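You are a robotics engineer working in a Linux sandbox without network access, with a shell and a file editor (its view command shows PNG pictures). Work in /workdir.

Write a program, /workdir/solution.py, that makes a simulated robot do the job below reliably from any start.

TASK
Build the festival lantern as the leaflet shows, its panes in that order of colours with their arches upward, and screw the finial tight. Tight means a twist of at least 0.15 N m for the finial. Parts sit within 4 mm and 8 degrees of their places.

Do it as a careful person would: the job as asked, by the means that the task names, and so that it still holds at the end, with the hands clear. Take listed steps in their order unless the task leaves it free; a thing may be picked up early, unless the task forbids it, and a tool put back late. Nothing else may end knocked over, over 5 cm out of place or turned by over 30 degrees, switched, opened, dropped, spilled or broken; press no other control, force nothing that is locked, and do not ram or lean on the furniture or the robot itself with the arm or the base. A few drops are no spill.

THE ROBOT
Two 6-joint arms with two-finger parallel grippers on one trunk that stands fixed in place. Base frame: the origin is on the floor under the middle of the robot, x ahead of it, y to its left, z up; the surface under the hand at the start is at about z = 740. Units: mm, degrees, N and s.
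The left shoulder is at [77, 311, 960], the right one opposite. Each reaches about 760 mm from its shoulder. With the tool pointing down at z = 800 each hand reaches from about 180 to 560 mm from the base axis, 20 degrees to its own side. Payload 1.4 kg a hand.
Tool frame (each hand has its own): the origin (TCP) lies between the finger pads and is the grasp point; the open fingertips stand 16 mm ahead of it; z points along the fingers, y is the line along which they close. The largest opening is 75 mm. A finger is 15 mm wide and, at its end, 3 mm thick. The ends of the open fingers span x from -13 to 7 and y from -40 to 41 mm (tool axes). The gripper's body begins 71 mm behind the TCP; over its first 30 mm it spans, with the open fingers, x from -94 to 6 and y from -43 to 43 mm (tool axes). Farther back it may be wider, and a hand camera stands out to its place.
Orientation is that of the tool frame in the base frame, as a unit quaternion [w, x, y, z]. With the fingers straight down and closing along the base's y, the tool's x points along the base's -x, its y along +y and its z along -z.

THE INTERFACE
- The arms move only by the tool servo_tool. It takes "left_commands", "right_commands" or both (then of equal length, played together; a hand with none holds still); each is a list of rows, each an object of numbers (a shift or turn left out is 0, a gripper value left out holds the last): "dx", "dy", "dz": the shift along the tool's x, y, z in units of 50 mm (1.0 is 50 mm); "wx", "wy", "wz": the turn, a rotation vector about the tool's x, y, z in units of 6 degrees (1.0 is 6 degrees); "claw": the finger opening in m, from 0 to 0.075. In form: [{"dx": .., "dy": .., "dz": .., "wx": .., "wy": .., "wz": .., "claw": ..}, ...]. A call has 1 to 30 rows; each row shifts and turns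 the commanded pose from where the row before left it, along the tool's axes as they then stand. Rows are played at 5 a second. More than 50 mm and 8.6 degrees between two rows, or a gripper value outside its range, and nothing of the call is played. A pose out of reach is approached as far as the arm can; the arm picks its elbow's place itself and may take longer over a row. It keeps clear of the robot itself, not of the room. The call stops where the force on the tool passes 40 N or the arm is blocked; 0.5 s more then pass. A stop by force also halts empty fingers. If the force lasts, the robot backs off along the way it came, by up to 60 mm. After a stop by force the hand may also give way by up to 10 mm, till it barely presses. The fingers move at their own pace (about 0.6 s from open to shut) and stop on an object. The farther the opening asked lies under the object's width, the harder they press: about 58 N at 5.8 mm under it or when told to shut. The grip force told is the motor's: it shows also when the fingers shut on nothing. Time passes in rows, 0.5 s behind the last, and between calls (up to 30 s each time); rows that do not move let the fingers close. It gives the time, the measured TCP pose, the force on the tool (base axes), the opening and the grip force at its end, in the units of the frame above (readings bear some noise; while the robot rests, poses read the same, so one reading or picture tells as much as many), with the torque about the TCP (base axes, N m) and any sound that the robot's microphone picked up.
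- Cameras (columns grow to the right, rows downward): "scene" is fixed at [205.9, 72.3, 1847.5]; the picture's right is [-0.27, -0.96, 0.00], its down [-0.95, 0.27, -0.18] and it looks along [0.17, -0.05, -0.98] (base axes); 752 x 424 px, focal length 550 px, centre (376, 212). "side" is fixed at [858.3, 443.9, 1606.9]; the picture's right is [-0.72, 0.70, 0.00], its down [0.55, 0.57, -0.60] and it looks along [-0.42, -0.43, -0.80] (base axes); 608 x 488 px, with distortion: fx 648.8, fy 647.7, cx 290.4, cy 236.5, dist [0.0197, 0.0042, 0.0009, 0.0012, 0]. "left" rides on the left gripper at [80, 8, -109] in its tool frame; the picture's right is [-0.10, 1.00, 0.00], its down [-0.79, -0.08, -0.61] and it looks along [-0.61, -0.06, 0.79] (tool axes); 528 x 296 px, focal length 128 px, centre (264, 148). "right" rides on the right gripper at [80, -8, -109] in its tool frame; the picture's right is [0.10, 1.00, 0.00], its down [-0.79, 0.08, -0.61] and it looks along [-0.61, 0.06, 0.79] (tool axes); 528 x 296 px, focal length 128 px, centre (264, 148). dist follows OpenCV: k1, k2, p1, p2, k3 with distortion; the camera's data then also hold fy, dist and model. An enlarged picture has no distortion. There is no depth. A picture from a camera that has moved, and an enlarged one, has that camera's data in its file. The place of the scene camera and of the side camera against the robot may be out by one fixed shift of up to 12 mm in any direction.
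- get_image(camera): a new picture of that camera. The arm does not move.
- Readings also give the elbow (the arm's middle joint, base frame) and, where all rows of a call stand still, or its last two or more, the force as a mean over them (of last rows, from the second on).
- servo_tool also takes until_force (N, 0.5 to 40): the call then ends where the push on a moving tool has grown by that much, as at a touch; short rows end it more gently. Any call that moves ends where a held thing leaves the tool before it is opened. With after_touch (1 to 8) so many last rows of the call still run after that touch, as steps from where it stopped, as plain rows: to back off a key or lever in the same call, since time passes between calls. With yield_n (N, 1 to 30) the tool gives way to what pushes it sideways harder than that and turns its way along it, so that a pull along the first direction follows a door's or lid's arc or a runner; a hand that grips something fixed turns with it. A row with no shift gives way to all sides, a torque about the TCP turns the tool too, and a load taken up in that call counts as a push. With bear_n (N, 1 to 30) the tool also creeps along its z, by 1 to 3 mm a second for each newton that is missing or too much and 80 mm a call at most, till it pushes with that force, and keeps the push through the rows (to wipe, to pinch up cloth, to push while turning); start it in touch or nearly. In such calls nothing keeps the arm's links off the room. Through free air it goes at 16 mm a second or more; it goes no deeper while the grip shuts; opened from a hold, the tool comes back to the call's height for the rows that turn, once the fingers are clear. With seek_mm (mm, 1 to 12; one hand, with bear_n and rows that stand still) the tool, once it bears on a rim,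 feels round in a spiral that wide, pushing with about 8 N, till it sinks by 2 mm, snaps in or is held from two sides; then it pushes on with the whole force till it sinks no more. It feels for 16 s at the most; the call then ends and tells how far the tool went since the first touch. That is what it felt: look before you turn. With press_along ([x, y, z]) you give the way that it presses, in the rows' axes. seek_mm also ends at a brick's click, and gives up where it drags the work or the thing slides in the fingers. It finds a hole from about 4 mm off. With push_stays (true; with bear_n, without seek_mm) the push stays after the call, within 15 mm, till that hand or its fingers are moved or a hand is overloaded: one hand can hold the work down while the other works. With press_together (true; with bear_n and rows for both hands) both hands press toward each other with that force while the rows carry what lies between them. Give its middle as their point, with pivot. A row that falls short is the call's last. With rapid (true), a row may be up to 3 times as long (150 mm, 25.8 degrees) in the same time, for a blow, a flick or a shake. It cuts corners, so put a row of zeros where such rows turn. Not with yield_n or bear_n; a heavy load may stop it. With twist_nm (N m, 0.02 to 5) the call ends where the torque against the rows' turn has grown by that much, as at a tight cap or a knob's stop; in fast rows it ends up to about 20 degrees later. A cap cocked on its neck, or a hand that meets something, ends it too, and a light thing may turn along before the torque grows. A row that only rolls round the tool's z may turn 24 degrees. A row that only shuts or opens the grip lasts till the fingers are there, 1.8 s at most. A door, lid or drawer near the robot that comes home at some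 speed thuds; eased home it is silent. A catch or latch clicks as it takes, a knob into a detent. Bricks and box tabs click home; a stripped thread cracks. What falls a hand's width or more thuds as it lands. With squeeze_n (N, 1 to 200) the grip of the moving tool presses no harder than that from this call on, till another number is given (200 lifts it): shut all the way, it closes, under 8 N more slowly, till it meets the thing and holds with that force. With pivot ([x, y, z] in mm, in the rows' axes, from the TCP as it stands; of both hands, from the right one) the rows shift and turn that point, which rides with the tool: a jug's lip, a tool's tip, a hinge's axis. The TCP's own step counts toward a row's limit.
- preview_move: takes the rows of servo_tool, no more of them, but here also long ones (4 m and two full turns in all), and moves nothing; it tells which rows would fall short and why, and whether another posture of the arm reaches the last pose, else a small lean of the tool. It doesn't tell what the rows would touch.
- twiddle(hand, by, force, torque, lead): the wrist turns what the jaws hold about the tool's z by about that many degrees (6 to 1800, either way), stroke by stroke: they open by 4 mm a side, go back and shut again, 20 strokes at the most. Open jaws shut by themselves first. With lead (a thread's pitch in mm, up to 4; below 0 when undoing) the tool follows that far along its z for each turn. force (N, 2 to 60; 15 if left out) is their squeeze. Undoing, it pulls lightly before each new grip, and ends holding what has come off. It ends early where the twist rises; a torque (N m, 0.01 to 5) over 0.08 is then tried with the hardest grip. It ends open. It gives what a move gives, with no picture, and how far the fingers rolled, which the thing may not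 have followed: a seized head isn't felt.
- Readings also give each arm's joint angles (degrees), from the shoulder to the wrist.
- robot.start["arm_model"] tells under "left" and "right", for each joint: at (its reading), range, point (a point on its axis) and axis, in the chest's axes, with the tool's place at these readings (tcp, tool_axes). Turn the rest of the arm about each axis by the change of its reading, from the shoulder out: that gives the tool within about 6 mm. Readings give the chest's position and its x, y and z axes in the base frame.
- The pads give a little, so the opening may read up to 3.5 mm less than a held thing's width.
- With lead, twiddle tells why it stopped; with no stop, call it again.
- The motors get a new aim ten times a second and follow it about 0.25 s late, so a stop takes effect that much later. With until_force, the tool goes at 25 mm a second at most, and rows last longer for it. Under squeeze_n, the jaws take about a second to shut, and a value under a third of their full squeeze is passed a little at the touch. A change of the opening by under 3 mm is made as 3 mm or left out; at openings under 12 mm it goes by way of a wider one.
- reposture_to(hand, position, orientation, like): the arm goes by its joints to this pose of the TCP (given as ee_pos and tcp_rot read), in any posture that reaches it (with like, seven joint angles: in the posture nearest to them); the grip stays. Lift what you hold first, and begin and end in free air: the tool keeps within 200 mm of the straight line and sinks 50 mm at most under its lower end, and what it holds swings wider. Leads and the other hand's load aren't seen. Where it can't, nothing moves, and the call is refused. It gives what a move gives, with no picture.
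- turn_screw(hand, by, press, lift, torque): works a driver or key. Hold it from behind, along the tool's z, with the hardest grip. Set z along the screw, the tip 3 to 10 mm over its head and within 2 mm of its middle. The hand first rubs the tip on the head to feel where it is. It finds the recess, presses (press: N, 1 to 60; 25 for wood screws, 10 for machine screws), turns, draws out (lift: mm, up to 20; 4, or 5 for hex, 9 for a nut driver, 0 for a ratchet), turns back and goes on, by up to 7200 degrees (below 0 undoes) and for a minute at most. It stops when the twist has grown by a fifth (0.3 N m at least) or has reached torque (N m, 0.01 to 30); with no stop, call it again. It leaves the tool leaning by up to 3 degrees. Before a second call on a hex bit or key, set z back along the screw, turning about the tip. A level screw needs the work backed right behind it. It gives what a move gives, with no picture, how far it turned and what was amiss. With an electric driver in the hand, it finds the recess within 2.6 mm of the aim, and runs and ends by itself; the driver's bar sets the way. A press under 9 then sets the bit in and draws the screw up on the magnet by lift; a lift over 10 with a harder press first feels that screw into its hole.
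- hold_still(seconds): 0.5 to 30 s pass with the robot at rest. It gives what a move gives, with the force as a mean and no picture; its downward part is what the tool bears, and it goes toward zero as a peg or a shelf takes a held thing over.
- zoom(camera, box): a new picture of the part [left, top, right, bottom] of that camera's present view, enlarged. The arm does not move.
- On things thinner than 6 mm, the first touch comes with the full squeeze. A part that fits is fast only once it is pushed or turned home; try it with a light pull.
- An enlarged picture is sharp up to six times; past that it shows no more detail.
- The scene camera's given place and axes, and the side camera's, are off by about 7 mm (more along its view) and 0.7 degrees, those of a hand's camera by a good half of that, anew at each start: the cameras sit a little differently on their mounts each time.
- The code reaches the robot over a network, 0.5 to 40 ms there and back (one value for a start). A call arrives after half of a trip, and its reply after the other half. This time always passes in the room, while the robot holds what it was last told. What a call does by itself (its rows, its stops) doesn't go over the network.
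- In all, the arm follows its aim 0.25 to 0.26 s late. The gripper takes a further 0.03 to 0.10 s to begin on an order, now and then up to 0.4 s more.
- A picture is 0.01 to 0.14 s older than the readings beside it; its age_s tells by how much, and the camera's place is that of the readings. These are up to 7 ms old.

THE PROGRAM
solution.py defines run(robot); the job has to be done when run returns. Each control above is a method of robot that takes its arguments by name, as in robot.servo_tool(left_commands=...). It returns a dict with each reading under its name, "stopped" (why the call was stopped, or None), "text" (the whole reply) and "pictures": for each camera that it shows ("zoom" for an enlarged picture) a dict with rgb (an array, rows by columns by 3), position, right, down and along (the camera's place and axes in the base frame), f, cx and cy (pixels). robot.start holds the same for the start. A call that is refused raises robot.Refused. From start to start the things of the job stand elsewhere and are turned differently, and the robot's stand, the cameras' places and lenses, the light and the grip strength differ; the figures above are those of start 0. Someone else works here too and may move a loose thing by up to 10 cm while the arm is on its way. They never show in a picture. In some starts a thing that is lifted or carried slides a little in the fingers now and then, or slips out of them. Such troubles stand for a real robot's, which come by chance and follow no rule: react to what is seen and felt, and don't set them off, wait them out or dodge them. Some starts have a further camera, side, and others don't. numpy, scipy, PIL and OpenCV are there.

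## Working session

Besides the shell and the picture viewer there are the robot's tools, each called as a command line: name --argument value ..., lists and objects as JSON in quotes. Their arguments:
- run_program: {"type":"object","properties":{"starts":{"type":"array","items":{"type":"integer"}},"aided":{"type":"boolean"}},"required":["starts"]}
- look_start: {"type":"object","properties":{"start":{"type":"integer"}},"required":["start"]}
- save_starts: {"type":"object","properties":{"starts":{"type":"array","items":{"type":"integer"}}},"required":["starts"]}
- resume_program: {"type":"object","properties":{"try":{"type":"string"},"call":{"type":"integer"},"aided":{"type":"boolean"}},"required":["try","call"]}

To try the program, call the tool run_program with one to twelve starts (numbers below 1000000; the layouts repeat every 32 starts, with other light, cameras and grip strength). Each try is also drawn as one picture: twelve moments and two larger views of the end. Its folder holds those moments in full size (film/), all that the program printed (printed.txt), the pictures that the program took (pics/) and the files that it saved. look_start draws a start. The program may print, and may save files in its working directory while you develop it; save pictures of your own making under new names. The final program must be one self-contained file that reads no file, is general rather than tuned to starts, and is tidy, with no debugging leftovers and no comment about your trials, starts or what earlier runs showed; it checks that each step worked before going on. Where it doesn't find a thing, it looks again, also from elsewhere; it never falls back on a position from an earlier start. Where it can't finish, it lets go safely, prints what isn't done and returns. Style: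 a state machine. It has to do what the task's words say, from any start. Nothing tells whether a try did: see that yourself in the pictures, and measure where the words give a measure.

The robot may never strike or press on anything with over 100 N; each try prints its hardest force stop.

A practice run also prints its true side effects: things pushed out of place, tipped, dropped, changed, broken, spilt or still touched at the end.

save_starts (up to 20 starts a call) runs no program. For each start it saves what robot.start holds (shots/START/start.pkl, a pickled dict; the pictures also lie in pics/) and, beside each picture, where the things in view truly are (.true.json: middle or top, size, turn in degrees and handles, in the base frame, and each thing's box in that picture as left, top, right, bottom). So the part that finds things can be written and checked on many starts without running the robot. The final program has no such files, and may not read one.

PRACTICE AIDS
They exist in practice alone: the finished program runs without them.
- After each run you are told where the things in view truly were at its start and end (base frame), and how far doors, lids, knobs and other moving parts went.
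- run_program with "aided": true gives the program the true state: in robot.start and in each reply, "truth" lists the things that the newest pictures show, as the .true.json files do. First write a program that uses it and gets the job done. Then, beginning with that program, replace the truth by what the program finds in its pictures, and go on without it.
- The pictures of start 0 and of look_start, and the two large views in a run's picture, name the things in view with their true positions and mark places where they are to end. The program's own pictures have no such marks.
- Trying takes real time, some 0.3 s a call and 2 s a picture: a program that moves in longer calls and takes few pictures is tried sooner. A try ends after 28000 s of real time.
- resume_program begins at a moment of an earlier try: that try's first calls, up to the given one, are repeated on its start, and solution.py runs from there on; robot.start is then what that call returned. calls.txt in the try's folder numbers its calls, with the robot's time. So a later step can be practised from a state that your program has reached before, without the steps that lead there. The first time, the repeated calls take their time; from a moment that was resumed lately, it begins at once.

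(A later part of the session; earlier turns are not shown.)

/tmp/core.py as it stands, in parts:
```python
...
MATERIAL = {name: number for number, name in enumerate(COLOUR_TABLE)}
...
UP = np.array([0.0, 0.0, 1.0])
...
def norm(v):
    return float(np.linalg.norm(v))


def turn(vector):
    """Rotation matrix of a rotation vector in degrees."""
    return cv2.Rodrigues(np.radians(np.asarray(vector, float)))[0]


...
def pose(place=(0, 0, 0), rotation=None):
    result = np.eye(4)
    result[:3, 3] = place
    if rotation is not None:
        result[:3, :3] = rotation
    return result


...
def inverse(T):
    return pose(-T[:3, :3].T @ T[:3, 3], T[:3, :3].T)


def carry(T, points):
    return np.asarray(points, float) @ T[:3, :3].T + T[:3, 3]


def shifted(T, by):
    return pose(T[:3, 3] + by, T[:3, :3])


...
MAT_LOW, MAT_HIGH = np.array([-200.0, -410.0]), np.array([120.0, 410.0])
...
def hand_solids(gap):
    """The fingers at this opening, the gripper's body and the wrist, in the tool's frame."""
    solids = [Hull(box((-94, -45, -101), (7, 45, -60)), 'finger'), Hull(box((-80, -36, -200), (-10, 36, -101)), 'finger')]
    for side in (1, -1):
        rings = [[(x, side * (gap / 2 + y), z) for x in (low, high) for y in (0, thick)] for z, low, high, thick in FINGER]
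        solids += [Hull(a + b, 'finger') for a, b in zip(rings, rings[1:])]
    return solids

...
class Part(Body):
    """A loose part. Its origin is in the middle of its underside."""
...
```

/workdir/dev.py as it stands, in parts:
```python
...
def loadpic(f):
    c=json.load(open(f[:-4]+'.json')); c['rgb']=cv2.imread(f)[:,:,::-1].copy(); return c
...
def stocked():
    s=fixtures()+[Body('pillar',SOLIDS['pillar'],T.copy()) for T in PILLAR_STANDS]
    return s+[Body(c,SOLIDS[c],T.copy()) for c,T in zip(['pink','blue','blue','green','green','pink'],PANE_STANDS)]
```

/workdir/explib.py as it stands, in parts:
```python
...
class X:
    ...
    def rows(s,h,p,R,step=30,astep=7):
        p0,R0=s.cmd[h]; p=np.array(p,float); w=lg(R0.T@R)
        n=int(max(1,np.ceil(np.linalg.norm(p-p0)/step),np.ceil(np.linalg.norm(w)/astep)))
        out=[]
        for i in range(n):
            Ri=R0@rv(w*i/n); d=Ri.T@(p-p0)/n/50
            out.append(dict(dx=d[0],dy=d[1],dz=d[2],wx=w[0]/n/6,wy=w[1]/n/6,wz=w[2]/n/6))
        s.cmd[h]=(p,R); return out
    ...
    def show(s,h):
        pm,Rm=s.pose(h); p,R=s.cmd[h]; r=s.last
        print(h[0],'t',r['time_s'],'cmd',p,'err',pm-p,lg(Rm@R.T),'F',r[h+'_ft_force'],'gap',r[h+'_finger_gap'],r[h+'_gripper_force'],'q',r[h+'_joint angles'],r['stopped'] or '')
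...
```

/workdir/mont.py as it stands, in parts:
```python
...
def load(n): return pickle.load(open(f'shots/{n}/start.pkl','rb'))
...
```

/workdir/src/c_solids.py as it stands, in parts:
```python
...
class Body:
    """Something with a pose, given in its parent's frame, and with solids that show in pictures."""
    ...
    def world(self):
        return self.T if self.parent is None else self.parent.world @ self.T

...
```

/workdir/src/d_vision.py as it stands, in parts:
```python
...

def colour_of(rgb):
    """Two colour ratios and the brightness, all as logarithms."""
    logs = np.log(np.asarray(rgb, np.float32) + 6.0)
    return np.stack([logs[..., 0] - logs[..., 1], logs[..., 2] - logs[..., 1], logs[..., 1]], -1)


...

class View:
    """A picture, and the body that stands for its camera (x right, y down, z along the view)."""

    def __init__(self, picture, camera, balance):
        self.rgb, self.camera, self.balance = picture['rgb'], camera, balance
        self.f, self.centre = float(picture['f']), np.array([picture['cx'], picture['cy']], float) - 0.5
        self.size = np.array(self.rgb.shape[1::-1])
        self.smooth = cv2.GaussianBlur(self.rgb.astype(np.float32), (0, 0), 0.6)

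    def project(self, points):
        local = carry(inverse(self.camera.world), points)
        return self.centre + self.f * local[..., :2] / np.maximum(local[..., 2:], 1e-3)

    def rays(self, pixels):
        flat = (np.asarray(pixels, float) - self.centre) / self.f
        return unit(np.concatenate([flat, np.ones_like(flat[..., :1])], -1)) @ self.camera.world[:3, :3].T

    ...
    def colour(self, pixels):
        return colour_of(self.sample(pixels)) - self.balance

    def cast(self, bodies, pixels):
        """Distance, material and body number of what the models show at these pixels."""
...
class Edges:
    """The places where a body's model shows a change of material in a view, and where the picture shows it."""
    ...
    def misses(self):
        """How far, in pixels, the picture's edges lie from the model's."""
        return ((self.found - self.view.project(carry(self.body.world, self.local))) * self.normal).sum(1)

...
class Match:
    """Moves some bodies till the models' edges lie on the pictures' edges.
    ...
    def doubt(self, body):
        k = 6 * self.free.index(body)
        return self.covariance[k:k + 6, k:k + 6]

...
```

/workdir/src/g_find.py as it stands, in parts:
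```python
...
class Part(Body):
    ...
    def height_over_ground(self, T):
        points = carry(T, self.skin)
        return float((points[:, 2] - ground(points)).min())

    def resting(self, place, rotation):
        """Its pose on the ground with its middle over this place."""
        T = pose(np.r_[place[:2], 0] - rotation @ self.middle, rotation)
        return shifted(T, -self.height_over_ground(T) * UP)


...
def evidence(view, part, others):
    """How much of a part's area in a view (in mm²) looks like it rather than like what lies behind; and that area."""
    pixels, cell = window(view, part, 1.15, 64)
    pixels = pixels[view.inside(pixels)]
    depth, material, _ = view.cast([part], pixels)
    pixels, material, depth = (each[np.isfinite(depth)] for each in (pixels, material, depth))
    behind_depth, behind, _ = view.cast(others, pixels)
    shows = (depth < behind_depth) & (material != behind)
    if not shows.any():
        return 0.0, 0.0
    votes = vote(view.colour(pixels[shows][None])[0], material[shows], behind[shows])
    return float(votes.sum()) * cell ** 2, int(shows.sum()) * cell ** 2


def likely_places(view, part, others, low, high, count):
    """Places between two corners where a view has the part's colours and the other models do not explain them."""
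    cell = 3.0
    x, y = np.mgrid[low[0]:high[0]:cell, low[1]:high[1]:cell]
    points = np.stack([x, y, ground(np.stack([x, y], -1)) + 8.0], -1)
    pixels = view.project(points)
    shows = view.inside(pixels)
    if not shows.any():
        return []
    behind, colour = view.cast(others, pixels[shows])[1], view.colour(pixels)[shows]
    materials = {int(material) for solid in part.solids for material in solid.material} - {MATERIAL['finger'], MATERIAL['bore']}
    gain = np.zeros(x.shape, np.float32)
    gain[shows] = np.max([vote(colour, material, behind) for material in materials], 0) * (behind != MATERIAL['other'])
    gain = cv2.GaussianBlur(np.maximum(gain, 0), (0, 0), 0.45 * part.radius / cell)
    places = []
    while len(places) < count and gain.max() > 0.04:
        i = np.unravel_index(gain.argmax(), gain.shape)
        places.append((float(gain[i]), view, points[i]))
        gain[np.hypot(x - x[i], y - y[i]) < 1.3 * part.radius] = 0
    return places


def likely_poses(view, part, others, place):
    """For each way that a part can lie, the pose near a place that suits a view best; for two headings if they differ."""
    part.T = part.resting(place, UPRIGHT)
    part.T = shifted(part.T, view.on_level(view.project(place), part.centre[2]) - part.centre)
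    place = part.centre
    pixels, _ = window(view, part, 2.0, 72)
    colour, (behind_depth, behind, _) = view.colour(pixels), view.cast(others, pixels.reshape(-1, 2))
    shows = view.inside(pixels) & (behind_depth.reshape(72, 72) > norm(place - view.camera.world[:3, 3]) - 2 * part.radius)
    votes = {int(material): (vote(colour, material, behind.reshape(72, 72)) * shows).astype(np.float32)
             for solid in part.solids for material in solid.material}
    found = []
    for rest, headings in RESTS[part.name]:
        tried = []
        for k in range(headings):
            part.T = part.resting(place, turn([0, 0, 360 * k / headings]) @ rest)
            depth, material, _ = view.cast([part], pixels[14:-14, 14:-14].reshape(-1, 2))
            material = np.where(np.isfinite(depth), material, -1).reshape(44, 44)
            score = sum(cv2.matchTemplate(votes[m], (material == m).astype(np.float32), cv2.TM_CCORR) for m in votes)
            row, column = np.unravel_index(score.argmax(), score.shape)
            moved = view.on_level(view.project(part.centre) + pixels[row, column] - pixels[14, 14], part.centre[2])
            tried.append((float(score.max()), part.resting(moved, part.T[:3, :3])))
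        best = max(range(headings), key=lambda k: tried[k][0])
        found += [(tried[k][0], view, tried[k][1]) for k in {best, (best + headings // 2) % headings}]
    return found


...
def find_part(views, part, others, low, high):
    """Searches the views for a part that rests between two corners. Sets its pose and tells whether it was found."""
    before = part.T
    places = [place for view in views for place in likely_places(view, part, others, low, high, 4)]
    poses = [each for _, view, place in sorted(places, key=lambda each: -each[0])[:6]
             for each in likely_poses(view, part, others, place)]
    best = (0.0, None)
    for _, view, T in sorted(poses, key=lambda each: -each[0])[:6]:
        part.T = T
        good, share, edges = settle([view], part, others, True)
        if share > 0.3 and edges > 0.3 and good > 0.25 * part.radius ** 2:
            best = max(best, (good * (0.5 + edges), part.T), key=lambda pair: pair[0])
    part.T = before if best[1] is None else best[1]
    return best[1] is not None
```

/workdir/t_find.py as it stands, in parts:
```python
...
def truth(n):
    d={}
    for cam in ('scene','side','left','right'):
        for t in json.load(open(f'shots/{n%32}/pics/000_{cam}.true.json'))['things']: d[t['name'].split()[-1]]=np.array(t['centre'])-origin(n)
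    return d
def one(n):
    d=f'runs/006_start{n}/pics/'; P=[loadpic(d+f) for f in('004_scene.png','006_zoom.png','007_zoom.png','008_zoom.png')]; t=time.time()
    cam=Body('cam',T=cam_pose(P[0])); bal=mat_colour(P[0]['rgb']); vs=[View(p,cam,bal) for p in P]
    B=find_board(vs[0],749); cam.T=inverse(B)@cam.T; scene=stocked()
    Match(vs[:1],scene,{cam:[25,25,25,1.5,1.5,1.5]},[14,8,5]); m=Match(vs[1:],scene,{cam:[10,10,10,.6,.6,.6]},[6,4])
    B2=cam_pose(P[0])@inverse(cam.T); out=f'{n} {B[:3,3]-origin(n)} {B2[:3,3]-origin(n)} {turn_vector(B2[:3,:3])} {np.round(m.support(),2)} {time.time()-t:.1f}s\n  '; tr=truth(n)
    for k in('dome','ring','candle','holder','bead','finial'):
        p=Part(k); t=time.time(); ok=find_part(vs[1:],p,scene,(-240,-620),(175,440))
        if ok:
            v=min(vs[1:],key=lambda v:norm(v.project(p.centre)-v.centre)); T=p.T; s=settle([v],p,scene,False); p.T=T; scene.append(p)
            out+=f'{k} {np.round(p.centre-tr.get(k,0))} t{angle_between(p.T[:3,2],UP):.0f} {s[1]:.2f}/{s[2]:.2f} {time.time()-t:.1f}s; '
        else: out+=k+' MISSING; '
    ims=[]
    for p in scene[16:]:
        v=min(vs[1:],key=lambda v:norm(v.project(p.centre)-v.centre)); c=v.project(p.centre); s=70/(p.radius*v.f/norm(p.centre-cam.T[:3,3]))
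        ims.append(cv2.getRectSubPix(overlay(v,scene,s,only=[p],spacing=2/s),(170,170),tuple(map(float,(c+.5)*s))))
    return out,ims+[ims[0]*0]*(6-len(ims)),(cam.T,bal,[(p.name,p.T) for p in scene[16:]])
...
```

View /workdir/v/a.png

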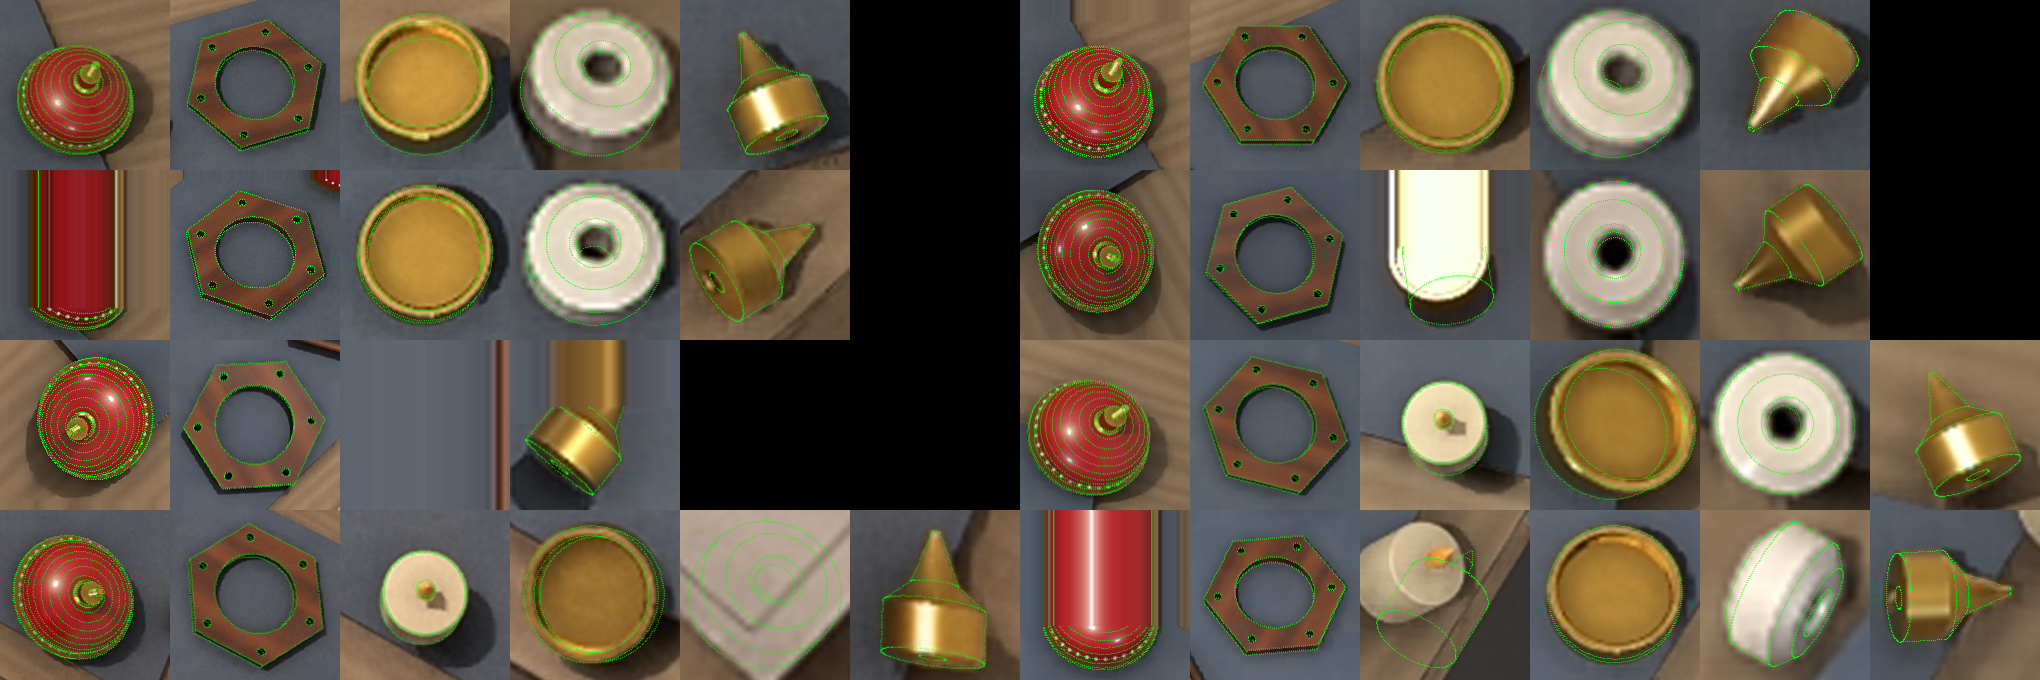

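```bash
cd /workdir && ls src
python3 - <<'E'
from dev import *
S=pickle.load(open('s006.pkl','rb'))
from t_find import truth
for n in S:
    d=f'runs/006_start{n}/pics/'; C,bal,_=S[n]; tr=truth(n); cam=Body('c',T=C); v=View(loadpic(d+'004_scene.png'),cam,bal); out=[]
    for k,off in(('candle',[8,8,4]),('candle',[-8,-8,4]),('holder',[0,0,-4])):
        px=v.project(tr[k]+off)[None,None]; out.append(v.colour(px)[0,0])
    for p in ([-215,100,-9],[50,-500,-9],[140,300,-9]): out.append(v.colour(v.project(np.array(p,float))[None,None])[0,0])
    print(n,bal,*out)
E
```

```text
a_head.py
b2_colours.py
b_geom.py
c_solids.py
d_vision.py
e_kit.py
f_linkage.py
g_find.py
32 [-0.05  0.07  4.54] [ 0.19 -0.31  0.61] [ 0.2  -0.32  0.48] [ 0.35 -0.91  0.36] [ 0.25 -0.32  0.26] [ 0.26 -0.36  0.08] [ 0.23 -0.33  0.37]
33 [-0.06  0.07  4.62] [ 0.19 -0.31  0.54] [ 0.26 -0.45  0.32] [ 0.34 -0.89  0.24] [ 0.24 -0.33  0.25] [ 0.27 -0.35  0.05] [ 0.23 -0.33  0.36]
34 [-0.06  0.08  4.62] [ 0.17 -0.31  0.68] [ 0.2  -0.35  0.39] [ 0.33 -0.91  0.32] [ 0.25 -0.32  0.16] [ 0.48 -0.44 -0.23] [ 0.23 -0.34  0.36]
35 [-0.07  0.1   4.55] [ 0.19 -0.31  0.63] [ 0.2  -0.35  0.39] [ 0.06 -0.2   1.01] [ 0.23 -0.31  0.33] [ 0.26 -0.35  0.18] [ 0.24 -0.32  0.36]
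38 [-0.05  0.08  4.56] [ 0.19 -0.32  0.54] [ 0.21 -0.36  0.45] [ 0.44 -1.03 -0.16] [ 0.25 -0.3   0.22] [ 0.25 -0.33  0.01] [ 0.22 -0.31  0.42]
39 [-0.07  0.08  4.56] [ 0.18 -0.29  0.74] [ 0.19 -0.3   0.64] [ 0.37 -0.92  0.13] [ 0.24 -0.32  0.24] [ 0.25 -0.35  0.06] [ 0.24 -0.33  0.41]
40 [-0.02  0.07  4.5 ] [ 0.18 -0.29  0.69] [ 0.18 -0.3   0.62] [ 0.35 -0.83  0.07] [ 0.25 -0.31  0.22] [ 0.25 -0.34  0.13] [ 0.23 -0.33  0.41]
41 [-0.08  0.1   4.79] [ 0.18 -0.3   0.41] [ 0.36 -0.62  0.17] [ 0.35 -0.9   0.12] [ 0.25 -0.33  0.19] [ 0.26 -0.33 -0.08] [ 0.23 -0.33  0.35]
```

```bash
cd /workdir && cat > learn.py <<'E'
# learns the colour table from labelled views; samples cached in col_*.pkl
from dev import *
def samples(v,scene,out,stride=2,cap=250,rng=np.random.default_rng(0)):
    px=np.mgrid[2:v.size[1]-2:stride,2:v.size[0]-2:stride][::-1].transpose(1,2,0).astype(float); dep,m,own=v.cast(scene,px.reshape(-1,2)); m=m.reshape(px.shape[:2]); own=own.reshape(m.shape)
    P=(v.camera.world[:3,3]+v.rays(px)*np.nan_to_num(dep,posinf=0).reshape(m.shape)[...,None]); c=v.colour(px); k=np.ones((3,3),np.uint8)
    for name,i in MATERIAL.items():
        ok=cv2.erode((m==i).astype(np.uint8),k)>0
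        if name=='table': ok&=(P[...,0]<160)&(P[...,1]>-560)&(P[...,1]<440)&(P[...,0]>-222)
        x=c[ok]
        if len(x): out.setdefault(name,[]).append(x[rng.permutation(len(x))[:cap]])
def from006(n):
    from t_find import truth
    S=pickle.load(open('s006.pkl','rb')); R=pickle.load(open('c006.pkl','rb')); C,bal,found=S[n]; out={}; d=f'runs/006_start{n}/pics/'; tr=truth(n)
    vs=[View(loadpic(d+f),Body('c',T=C),bal) for f in('006_zoom.png','007_zoom.png','008_zoom.png')]; scene=stocked(); F=dict(found)
    if n==40: F['bead']=None
    for k in('dome','ring','candle','holder','bead','finial'):
        p=Part(k,F.get(k))
        if k in('candle','holder') and (k not in F or norm(p.centre-tr[k])>5 or p.T[2,2]<.5):
            p.T=pose(tr[k]-p.middle); Match(vs,scene+[p],{p:p.doubt(1,15)},[8,6,4,4],[p],3.)
        elif F.get(k) is None: continue
        scene.append(p)
    for v in vs: samples(v,scene,out)
    for o in R[n]:
        if o['sup'][0]<150: continue
        tool=Body('t',hand_solids(round(o['r'][o['h']+'_finger_gap'])),o['true']); cam=Body('c',T=o['mount'],parent=tool)
        if len(o['f'])>1:
            v=View(loadpic(o['f'][1]),cam,o['bal']); m=Match([v],[tool]+scene,{cam:[3,3,3,.2,.2,.2]},[24,14,8,5],[tool]) if o['r'][o['h']+'_finger_gap']<70 else None
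            samples(v,scene+[tool],out,cap=150)
        samples(View(loadpic(o['f'][0]),cam,o['bal']),scene+[tool],out,cap=100)
    return out
def em(x,K=2,nu=4.):
    o=np.argsort(x[:,2]); r=np.zeros((len(x),K)); 
    for k in range(K): r[o[k*len(x)//K:(k+1)*len(x)//K],k]=1
    u=r*0+1
    for it in range(40):
        w=r.sum(0)/len(x); M=[];Cs=[];lp=[];us=[]
        for k in range(K):
            a=r[:,k]*u[:,k]; mu=a@x/a.sum(); C=((x-mu).T*a)@(x-mu)/r[:,k].sum()+np.diag([.012,.014,.06])**2; d=np.einsum('ni,ij,nj->n',x-mu,np.linalg.inv(C),x-mu)
            lp.append(np.log(w[k]+1e-9)-.5*np.linalg.slogdet(C)[1]-(nu+3)/2*np.log1p(d/nu)); us.append((nu+3)/(nu+d)); M.append(mu); Cs.append(C)
        lp=np.array(lp).T; u=np.array(us).T; r=np.exp(lp-lp.max(1,keepdims=True)); r/=r.sum(1,keepdims=True)
    return w,M,Cs
def write():
    A={}
    for f in glob.glob('col_*.pkl'):
        for o in pickle.load(open(f,'rb')):
            for k,v in o.items(): A.setdefault(k,[]).extend(v)
    lines=[]
    for k in MATERIAL:
        if k not in A: print('no data',k); continue
        x=np.concatenate(A[k]); x=x[np.random.default_rng(0).permutation(len(x))[:20000]]; w,M,Cs=em(x); rows=[]
        for wi,mu,C in zip(w,M,Cs):
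            s=np.sqrt(np.diag(C)); c=C/np.outer(s,s); rows.append('(%.2f, (%.3f, %.3f, %.2f), (%.3f, %.3f, %.2f), (%.2f, %.2f, %.2f))'%(wi,*mu,*s,c[0,1],c[0,2],c[1,2]))
        head=f"    '{k}': ["; lines.append(head+rows[0]+',\n'+' '*len(head)+rows[1]+'],'); print(k,len(x),end='; ')
    return '\n'.join(lines)
if __name__=='__main__':
    if 'old' in sys.argv:
        from multiprocessing import Pool
        pickle.dump(Pool(2).map(from006,[32,33,34,35,38,39,40,41]),open('col_006.pkl','wb'))
    t=write(); open('table.txt','w').write(t); print(); print(t)
E
export OMP_NUM_THREADS=1; time python3 learn.py old
```

```text
other 20000; mat 20000; table 20000; board 18; wood 20000; wood side 20000; bore 190; brass 12345; brass side 9956; gilt 13807; frame 6017; flame 222; stand 7280; finger 20000; wax 7973; bead 2237; red 12369; pink 8508; blue 9013; green 10221; 
    'other': [(0.24, (0.177, -0.198, -0.43), (0.081, 0.082, 0.33), (-0.84, 0.24, -0.31)),
              (0.76, (0.148, -0.203, 0.54), (0.036, 0.050, 0.17), (-0.86, -0.40, 0.38))],
    'mat': [(0.11, (0.003, -0.011, -0.62), (0.022, 0.024, 0.18), (-0.19, -0.12, 0.12)),
            (0.89, (-0.000, 0.001, -0.02), (0.018, 0.019, 0.13), (-0.24, -0.09, 0.06))],
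    'table': [(0.04, (0.256, -0.351, -0.48), (0.025, 0.041, 0.23), (-0.64, -0.03, 0.06)),
              (0.96, (0.250, -0.340, 0.22), (0.021, 0.025, 0.16), (-0.46, -0.56, 0.37))],
    'board': [(0.74, (0.288, -0.406, -1.10), (0.017, 0.037, 0.15), (-0.07, -0.02, 0.45)),
              (0.26, (0.310, -0.392, -0.66), (0.049, 0.048, 0.25), (-0.83, -0.83, 0.91))],
    'wood': [(0.56, (0.520, -0.417, -0.47), (0.053, 0.062, 0.21), (-0.78, 0.43, -0.18)),
             (0.44, (0.437, -0.322, -0.25), (0.076, 0.062, 0.21), (-0.90, -0.62, 0.54))],
    'wood side': [(0.73, (0.556, -0.347, -1.16), (0.055, 0.082, 0.23), (-0.63, -0.09, -0.23)),
                  (0.27, (0.398, -0.169, -1.02), (0.106, 0.074, 0.31), (-0.77, -0.53, 0.19))],
    'bore': [(0.65, (0.560, -0.318, -2.18), (0.153, 0.145, 0.40), (-0.68, 0.48, -0.69)),
             (0.35, (0.469, -0.352, -0.43), (0.096, 0.084, 0.22), (-0.94, -0.40, 0.39))],
    'brass': [(0.83, (0.355, -0.908, 0.16), (0.046, 0.087, 0.25), (-0.81, -0.76, 0.62)),
              (0.17, (0.062, -0.291, 0.85), (0.043, 0.196, 0.11), (-0.61, -0.11, 0.10))],
    'brass side': [(0.17, (0.847, -1.175, -1.53), (0.164, 0.264, 0.36), (0.56, -0.75, -0.85)),
                   (0.83, (0.696, -1.191, -0.86), (0.115, 0.202, 0.29), (-0.76, -0.62, 0.43))],
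    'gilt': [(0.25, (0.401, -0.812, -0.50), (0.169, 0.167, 0.21), (-0.60, -0.20, 0.05)),
             (0.75, (0.359, -0.862, -0.10), (0.070, 0.183, 0.32), (-0.80, -0.66, 0.44))],
    'frame': [(0.06, (0.150, -0.437, -0.20), (0.460, 0.264, 0.44), (0.54, -0.39, 0.01)),
              (0.94, (0.317, -0.687, 0.00), (0.035, 0.097, 0.18), (-0.55, -0.41, 0.17))],
    'flame': [(0.52, (0.479, -0.949, -0.17), (0.018, 0.048, 0.21), (-0.23, -0.18, 0.02)),
              (0.48, (0.416, -0.835, 0.23), (0.045, 0.146, 0.26), (-0.67, -0.11, -0.52))],
    'stand': [(0.54, (0.293, -0.363, -0.95), (0.037, 0.054, 0.21), (-0.62, -0.16, 0.09)),
              (0.46, (0.279, -0.348, -0.61), (0.052, 0.077, 0.34), (-0.88, -0.29, 0.24))],
    'finger': [(0.79, (0.147, -0.164, -0.84), (0.036, 0.049, 0.28), (-0.64, -0.12, 0.00)),
               (0.21, (0.131, -0.179, 0.57), (0.021, 0.025, 0.19), (-0.49, -0.35, 0.15))],
    'wax': [(0.28, (0.210, -0.342, -0.12), (0.020, 0.027, 0.24), (-0.38, -0.18, 0.17)),
            (0.72, (0.183, -0.310, 0.54), (0.019, 0.026, 0.23), (-0.49, -0.58, 0.65))],
    'bead': [(0.30, (0.146, -0.193, 0.21), (0.027, 0.044, 0.26), (-0.73, -0.04, -0.10)),
             (0.70, (0.126, -0.181, 0.70), (0.022, 0.021, 0.13), (-0.40, -0.35, 0.13))],
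    'red': [(0.69, (1.282, -0.099, -0.77), (0.143, 0.052, 0.19), (0.67, -0.72, -0.45)),
            (0.31, (0.887, -0.144, -0.54), (0.250, 0.054, 0.46), (0.10, -0.84, 0.12))],
    'pink': [(0.39, (0.731, 0.093, -0.44), (0.083, 0.075, 0.16), (0.44, -0.40, -0.09)),
             (0.61, (0.585, -0.005, -0.30), (0.102, 0.077, 0.20), (0.34, -0.49, -0.45))],
    'blue': [(0.28, (-0.166, 0.450, -0.79), (0.134, 0.109, 0.18), (-0.86, 0.25, -0.27)),
             (0.72, (0.029, 0.196, -0.44), (0.085, 0.128, 0.26), (-0.79, 0.38, -0.62))],
    'green': [(0.34, (-0.541, -0.622, -0.46), (0.292, 0.103, 0.13), (0.34, 0.13, 0.28)),
              (0.66, (-0.165, -0.448, -0.28), (0.145, 0.114, 0.21), (0.03, 0.59, 0.18))],
real	0m8.147s
user	0m13.404s
sys	0m0.513s
```

```bash
cd /workdir && python3 - <<'E'
s=open('learn.py').read()
s=s.replace("        x=c[ok]\n","        if name=='finger':\n            t=[b for b in scene if b.name=='t']\n            ok&=(carry(inverse(t[0].world),P)[...,2]>-25)&(own==scene.index(t[0])) if t else False\n        if name in('other','board','bore'): continue\n        x=c[ok]\n")
s=s.replace("        if k not in A: print('no data',k); continue\n","""        if k in FIXED:
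            head=f"    '{k}': ["; lines.append(head+FIXED[k][0]+',\\n'+' '*len(head)+FIXED[k][1]+'],'); continue
""")
s=s.replace("def write():","""FIXED={'other':['(0.50, (0.160, -0.200, -0.60), (0.150, 0.150, 0.60), (-0.60, 0.00, 0.00))','(0.50, (0.150, -0.200, 0.45), (0.070, 0.090, 0.35), (-0.60, 0.00, 0.00))'],
 'board':['(0.60, (0.290, -0.400, -1.00), (0.040, 0.060, 0.30), (-0.30, 0.00, 0.00))','(0.40, (0.280, -0.380, -0.30), (0.040, 0.060, 0.30), (-0.30, 0.00, 0.00))'],
 'bore':['(0.60, (0.540, -0.320, -2.10), (0.160, 0.150, 0.40), (-0.50, 0.30, -0.40))','(0.40, (0.550, -0.450, -1.40), (0.140, 0.250, 0.35), (-0.50, 0.00, 0.00))']}
def write():""")
s=s.replace("print(); print(t)","""print()
    s=open('src/b2_colours.py').read(); a=s.index('COLOURS = {')+12; b=s.index('\\n}'); open('src/b2_colours.py','w').write(s[:a]+t+s[b:])""")
open('learn.py','w').write(s)
E
export OMP_NUM_THREADS=1; python3 - <<'E'
import sys; sys.argv=['x']
from learn import *
from multiprocessing import Pool
pickle.dump(Pool(2).map(from006,[32,33,34,35,38,39,40,41]),open('col_006.pkl','wb'))
t=write()
open('src/b2_colours.py','w').write('''
# ---------------------------------------------------------------------------- colours

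# Each material has two typical looks, relative to the blue mat in the same picture:
# (share, mean, deviations, correlations) of the logarithms of red / green, blue / green and green.
COLOURS = {
'''+t+'''
}
MATERIAL = {name: number for number, name in enumerate(COLOURS)}
LOOK_SHARE, LOOK_MEAN, LOOK_DEVIATION, LOOK_CORRELATION = (
    np.array([[look[k] for look in looks] for looks in COLOURS.values()]) for k in range(4))
LOOK_SPREAD = LOOK_DEVIATION[..., None] * np.linalg.cholesky(
    np.insert(LOOK_CORRELATION, 0, 1.0, -1)[..., [[0, 1, 2], [1, 0, 3], [2, 3, 0]]])
LOOK_WHITEN = np.linalg.inv(LOOK_SPREAD)
LOOK_PEAK = np.log(LOOK_SHARE * np.linalg.det(LOOK_WHITEN)) + 2.0


def colour_of(rgb):
    """Two colour ratios and the brightness, all as logarithms."""
    logs = np.log(np.asarray(rgb, np.float32) + 6.0)
    return np.stack([logs[..., 0] - logs[..., 1], logs[..., 2] - logs[..., 1], logs[..., 1]], -1)


def mat_colour(rgb):
    """The colour of the blue mat in a picture, which serves as its white balance; None if too little shows."""
    colour = colour_of(cv2.blur(rgb, (5, 5))[::3, ::3]).reshape(-1, 3)
    blue = colour[:, 1] - colour[:, 0]
    colour = colour[(blue > -0.02) & (blue < 0.42) & (colour[:, 1] > 0.0) & (np.abs(colour[:, 2] - 4.55) < 0.55)]
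    if len(colour) < 300:
        return None
    return np.median(colour[colour[:, 2] >= np.median(colour[:, 2])], 0)


def likelihood(colour, material):
    """How well colours (relative to the mat's) suit materials, as a logarithm; 0 is no better than chance."""
    off = np.einsum('...ij,...j->...i', LOOK_WHITEN[material], colour[..., None, :] - LOOK_MEAN[material])
    return np.maximum((LOOK_PEAK[material] - 3.5 * np.log1p((off ** 2).sum(-1) / 4.0)).max(-1), 0.0)


def vote(colour, material, other):
    """From 1, where a colour speaks for a material, to -1, where it speaks for the other."""
    return np.tanh((likelihood(colour, material) - likelihood(colour, other)) / 2)


def distinct_pairs():
    """Which two materials differ enough for the edge between them to show."""
    numbers = np.arange(len(COLOURS))
    typical = LOOK_MEAN[:, :, None] + 1.5 * np.r_[np.eye(3), -np.eye(3)] @ LOOK_SPREAD.swapaxes(-1, -2)
    votes = vote(typical[:, None], numbers[:, None, None, None], numbers[:, None, None])
    clarity = (votes.mean(-1) * LOOK_SHARE[:, None]).sum(-1)
    return clarity + clarity.T > 1.15


DISTINCT = distinct_pairs()
''')
s=open('src/d_vision.py').read(); a=s.index('def colour_of'); b=s.index('class View'); open('src/d_vision.py','w').write(s[:a]+s[b:])
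s=open('src/g_find.py').read()
s=s.replace('''        """Its pose on the ground with its middle over this place."""
        T = pose(np.r_[place[:2], 0] - rotation @ self.middle, rotation)
        return shifted(T, -self.height_over_ground(T) * UP)
''','''        """Its pose on the ground with its middle over this place, leaning on the mat's edge where it would."""
        beyond = np.r_[MAT_LOW - place[:2], place[:2] - MAT_HIGH]
        axis = [(0, -1, 0), (1, 0, 0), (0, 1, 0), (-1, 0, 0)][beyond.argmax()]
        poses = []
        for lean in (0, 5, 9, 14, 19, 25) if -3 < beyond.max() < self.radius else (0,):
            leaning = turn(np.multiply(axis, lean)) @ rotation
            T = pose(np.r_[place[:2], 0] - leaning @ self.middle, leaning)
            poses.append(shifted(T, -self.height_over_ground(T) * UP))
        return min(poses, key=lambda T: carry(T, self.middle)[2])
''')
s=s.replace('''    gain = cv2.GaussianBlur(np.maximum(gain, 0), (0, 0), 0.45 * part.radius / cell)
''','''    spot, around = (cv2.GaussianBlur(np.maximum(gain, 0), (0, 0), size * part.radius / cell) for size in (0.45, 1.3))
    gain = spot - around
''').replace("gain.max() > 0.04","gain.max() > 0.03")
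s=s.replace("            tried.append((float(score.max()), part.resting(moved, part.T[:3, :3])))","            tried.append((float(score.max()), part.resting(moved, rotation)))")
s=s.replace("            part.T = part.resting(place, turn([0, 0, 360 * k / headings]) @ rest)","            rotation = turn([0, 0, 360 * k / headings]) @ rest\n            part.T = part.resting(place, rotation)")
s=s.replace("        if share > 0.3 and edges > 0.3 and good > 0.25 * part.radius ** 2:\n            best = max(best, (good * (0.5 + edges), part.T), key=lambda pair: pair[0])",
"        if share > 0.35 and edges > 0.4 and good > 0.25 * part.radius ** 2:\n            usual = 1.0 if part.T[2, 2] > -0.5 else 0.8\n            best = max(best, (good * edges * usual, part.T), key=lambda pair: pair[0])")
s=s.replace("[:6]\n             for each","[:7]\n             for each").replace("key=lambda each: -each[0])[:6]:","key=lambda each: -each[0])[:10]:")
open('src/g_find.py','w').write(s)
s=open('t_find.py').read()
s=s.replace("v=min(vs[1:],key=lambda v:norm(v.project(p.centre)-v.centre))","v=min(vs[1:],key=lambda v:np.abs((v.project(p.centre)-v.size/2)/v.size).max())")
open('t_find.py','w').write(s)
E
grep -A1 "'finger'" src/b2_colours.py; python3 - <<'E'
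from dev import *
n=list(MATERIAL); print([(n[i],n[j]) for i in range(len(n)) for j in range(i) if not DISTINCT[i,j]])
E
time python3 t_find.py
```

```text
mat 20000; table 20000; wood 20000; wood side 20000; brass 12345; brass side 9956; gilt 13807; frame 6017; flame 222; stand 7280; finger 20000; wax 7973; bead 2237; red 12369; pink 8508; blue 9013; green 10221;     'finger': [(0.92, (0.159, -0.178, -0.79), (0.032, 0.044, 0.19), (-0.55, -0.09, -0.11)),
               (0.08, (0.141, -0.183, 0.13), (0.084, 0.115, 0.34), (-0.97, 0.02, -0.07))],
[('gilt', 'brass'), ('frame', 'gilt'), ('stand', 'board')]
32 [-15.   6.   0.] [-18.78   4.57   3.46] [-0.11  0.93  0.51] [2269.8     0.77] 0.6s
  dome [-0. -1.  0.] t1 0.91/0.95 1.3s; ring [-0. -0.  0.] t0 0.99/0.94 0.8s; candle [-2.  1.  2.] t5 0.84/0.81 0.8s; holder [-0.  0.  1.] t3 0.95/1.00 0.6s; bead [ 100. -427.   -1.] t5 0.98/0.91 0.6s; finial [-178. -257.   12.] t93 0.95/1.00 0.7s; 
33 [-3. -2.  0.] [-3.16 -1.92  0.3 ] [-0.22  0.31 -0.03] [1954.64    0.72] 0.6s
  dome [-0.  0.  1.] t1 0.91/0.97 1.3s; ring [-0.  0.  0.] t0 1.00/0.91 0.8s; candle [-0.  1.  0.] t17 0.85/0.81 0.8s; holder [-0. -0.  1.] t5 0.99/0.99 0.6s; bead [ -77. -317.    8.] t3 0.99/0.90 0.6s; finial [-133. -361.   13.] t92 0.98/1.00 0.7s; 
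34 [21.  8.  0.] [10.21  8.41 22.96] [ 0.38 -0.48  0.15] [1833.31    0.78] 0.6s
  dome [-0. -0.  1.] t6 0.87/0.87 1.2s; ring [-0. -0.  0.] t0 0.99/0.97 0.8s; candle [0. 0. 0.] t17 0.89/0.84 0.8s; holder [-0.  0.  2.] t6 0.97/1.00 0.6s; bead [-124.  -88.    8.] t4 0.99/0.75 0.6s; finial [-221. -216.    4.] t89 0.97/0.79 0.7s; 
35 [-1.  2.  0.] [-0.54  0.64 -3.53] [-0.4  -0.1   0.11] [1477.13    0.74] 0.5s
  dome [ 0. -0. -0.] t6 0.89/0.97 1.3s; ring [ 0. -0.  0.] t0 1.00/0.93 0.7s; candle [-0.  0.  0.] t23 0.83/0.84 0.7s; holder [-0. -0.  1.] t2 0.97/0.74 0.6s; bead [-197. -334.    8.] t3 1.00/0.95 0.6s; finial [ 157. -326.    3.] t99 0.98/1.00 0.7s; 
38 [1. 4. 0.] [ 2.19 -1.6  19.36] [-1.29  1.28  0.6 ] [1457.89    0.6 ] 0.6s
  dome [-0.  4.  1.] t9 0.88/0.96 1.3s; ring [1. 1. 7.] t5 0.97/0.93 0.7s; candle [5. 7. 0.] t0 0.66/0.95 0.7s; holder [ 9. -8. 19.] t114 0.85/0.97 0.6s; bead [-216. -252.   -1.] t8 0.92/0.95 0.6s; finial [-129. -104.   14.] t87 0.92/0.97 0.7s; 
39 [-17.   8.   0.] [-17.14   5.53  -5.84] [0.21 0.87 0.25] [2124.      0.75] 0.6s
  dome [ 0. -1.  1.] t1 0.89/0.96 1.3s; ring [-0. -0.  1.] t0 1.00/0.93 0.8s; candle [-0.  0.  0.] t0 0.96/0.91 0.8s; holder [-0. -0.  1.] t2 0.95/0.98 0.6s; bead [-198. -126.    7.] t5 1.00/0.94 0.6s; finial [ 145. -238.    3.] t94 0.85/1.00 0.7s; 
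40 [-9. -4.  0.] [-17.18  -4.86  15.92] [-0.23  0.66 -0.1 ] [2123.35    0.78] 0.6s
  dome [-0. -0.  0.] t1 0.90/0.95 1.3s; ring [-0. -0.  1.] t0 0.99/0.90 0.8s; candle [-0. -0.  0.] t0 0.99/0.95 0.8s; holder [-0. -1.  2.] t13 0.96/0.95 0.6s; bead [ -50. -435.   -1.] t4 0.94/0.97 0.6s; finial [-117. -405.   12.] t96 0.93/0.97 0.7s; 
41 [-1.  0.  0.] [ 0.43  2.57 -1.03] [0.52 0.79 0.8 ] [1732.02    0.75] 0.5s
  dome [-0. -0.  1.] t1 0.89/0.90 1.1s; ring [-0. -0.  0.] t0 1.00/0.97 0.8s; candle [-1.  0.  0.] t22 0.85/0.82 0.8s; holder [-0.  1.  3.] t9 0.93/1.00 0.6s; bead [ 133. -199.    4.] t84 0.99/1.00 0.6s; finial [-194. -251.   12.] t93 0.95/0.99 0.7s; 
real	0m22.226s
user	0m42.837s
sys	0m0.387s
```

View /workdir/v/a.png

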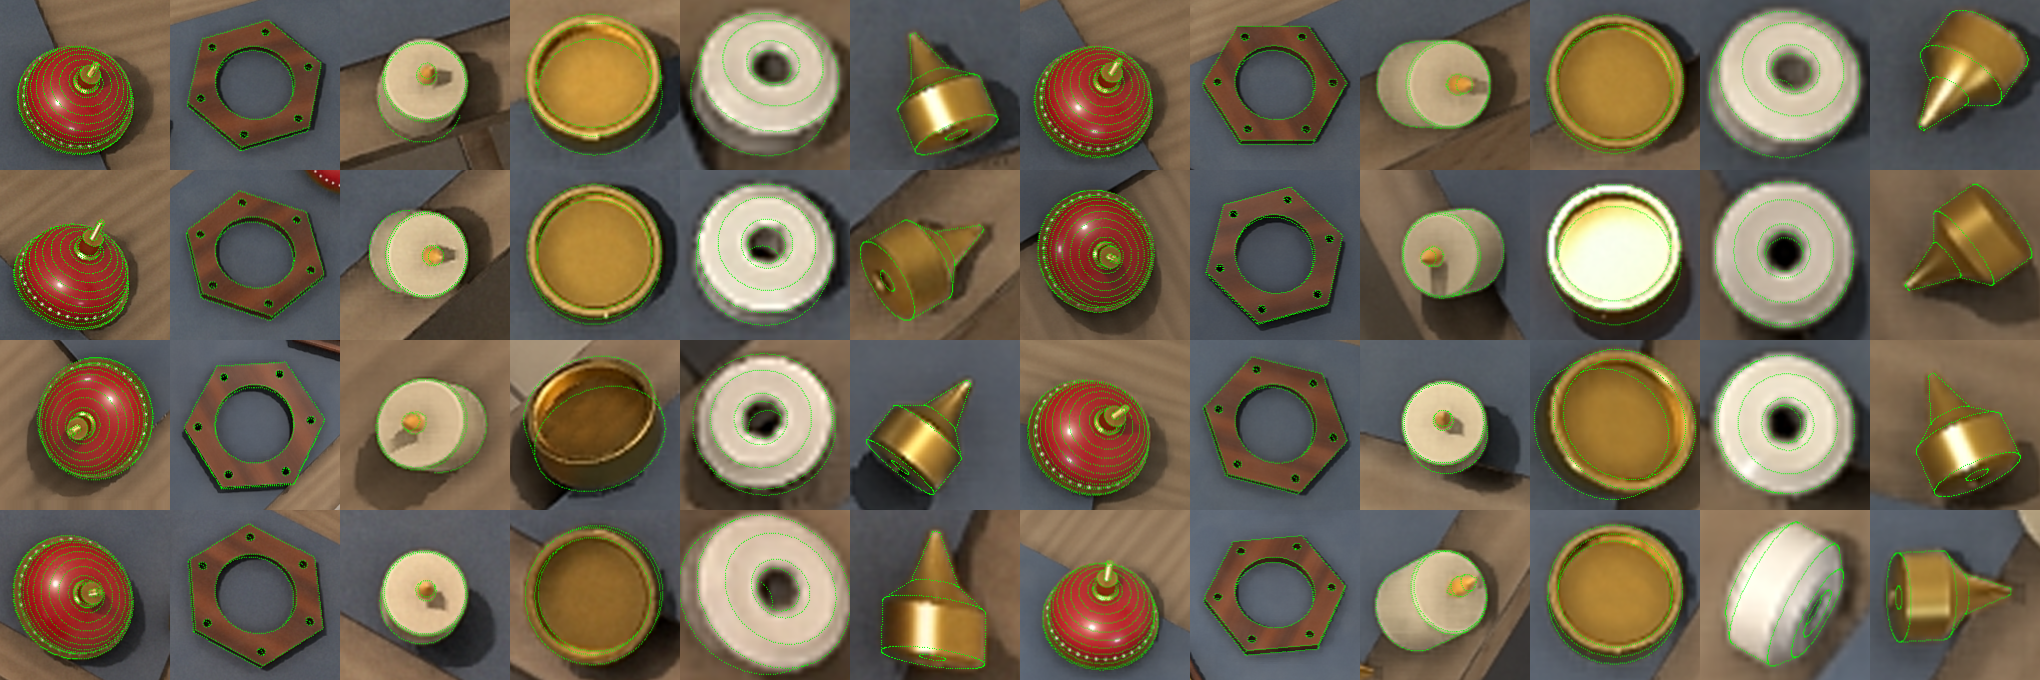

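```bash
cd /workdir && export OMP_NUM_THREADS=1; cat > pairs.py <<'E'
from dev import *
S=pickle.load(open('s006.pkl','rb')); R=pickle.load(open('c006.pkl','rb')); st={}; nm=list(MATERIAL)
numbers = np.arange(len(COLOURS)); typical = LOOK_MEAN[:, :, None] + 1.5 * np.r_[np.eye(3), -np.eye(3)] @ LOOK_SPREAD.swapaxes(-1, -2)
cl=(vote(typical[:, None], numbers[:, None, None, None], numbers[:, None, None]).mean(-1) * LOOK_SHARE[:, None]).sum(-1); cl=cl+cl.T
for n in (32,33,35,39,41):
    scene=stocked(); vs=[View(loadpic(f'runs/006_start{n}/pics/'+f),Body('c',T=S[n][0]),S[n][1]) for f in('006_zoom.png','007_zoom.png')]
    for o in R[n]:
        if len(o['f'])>1 and o['r'][o['h']+'_finger_gap']>70 and o['sup'][0]>300: vs.append(View(loadpic(o['f'][1]),Body('c',T=o['true']@o['mount']),o['bal']))
    for v in vs:
        for b in scene:
            e=Edges(v,b,scene,4,4.)
            if len(e.index):
                for s,w,m in zip(e.sides.T,e.weight,e.misses()): st.setdefault(tuple(sorted(s)),[]).append((w,m*(1 if s[0]<s[1] else -1)))
for k,x in sorted(st.items()):
    x=np.array(x)
    if len(x)>60: g=x[x[:,0]>.5,1]; print(f'{nm[k[0]]}/{nm[k[1]]} cl{cl[k]:.2f} n{len(x)} w{x[:,0].mean():.2f} bias{np.median(g):.2f} mad{np.median(abs(g-np.median(g))):.2f}',end=' | ')
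E
python3 pairs.py
```

```text
other/table cl1.76 n1932 w0.05 bias-5.47 mad1.39 | mat/table cl2.00 n3726 w0.87 bias-0.08 mad0.10 | mat/board cl2.00 n94 w1.00 bias-0.15 mad0.06 | mat/wood cl2.00 n124 w0.86 bias0.14 mad0.10 | mat/wood side cl2.00 n3875 w0.91 bias-0.01 mad0.16 | mat/brass cl2.00 n1006 w0.85 bias-0.06 mad0.30 | mat/gilt cl1.99 n158 w0.92 bias-0.04 mad0.27 | mat/frame cl1.97 n352 w0.95 bias0.11 mad0.12 | mat/stand cl2.00 n2235 w0.90 bias0.03 mad0.22 | mat/pink cl2.00 n249 w0.95 bias-0.01 mad0.10 | mat/blue cl1.96 n271 w0.95 bias0.18 mad0.25 | mat/green cl1.99 n289 w0.94 bias-0.03 mad0.19 | table/board cl1.65 n91 w0.79 bias-0.03 mad0.10 | table/wood side cl2.00 n263 w0.84 bias-0.20 mad0.12 | table/gilt cl1.99 n103 w0.74 bias-0.01 mad0.23 | table/frame cl1.95 n70 w0.91 bias0.17 mad0.11 | table/green cl1.99 n68 w0.71 bias-0.15 mad0.09 | wood/wood side cl1.87 n1988 w0.86 bias2.04 mad1.96 | wood/brass cl2.00 n4611 w0.88 bias-0.07 mad0.20 | wood/brass side cl1.99 n5109 w0.83 bias0.20 mad0.25 | wood side/gilt cl1.99 n635 w0.88 bias-0.07 mad0.34 | wood side/frame cl1.96 n936 w0.74 bias0.06 mad0.41 | wood side/stand cl1.99 n510 w0.65 bias-0.21 mad0.47 | brass/brass side cl1.97 n8952 w0.88 bias0.14 mad0.27 | frame/stand cl1.94 n188 w0.70 bias0.49 mad0.61 | frame/pink cl1.95 n320 w0.69 bias-0.15 mad0.15 | frame/blue cl1.95 n346 w0.63 bias-0.24 mad0.17 | frame/green cl1.92 n479 w0.72 bias-0.10 mad0.23 | 
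```

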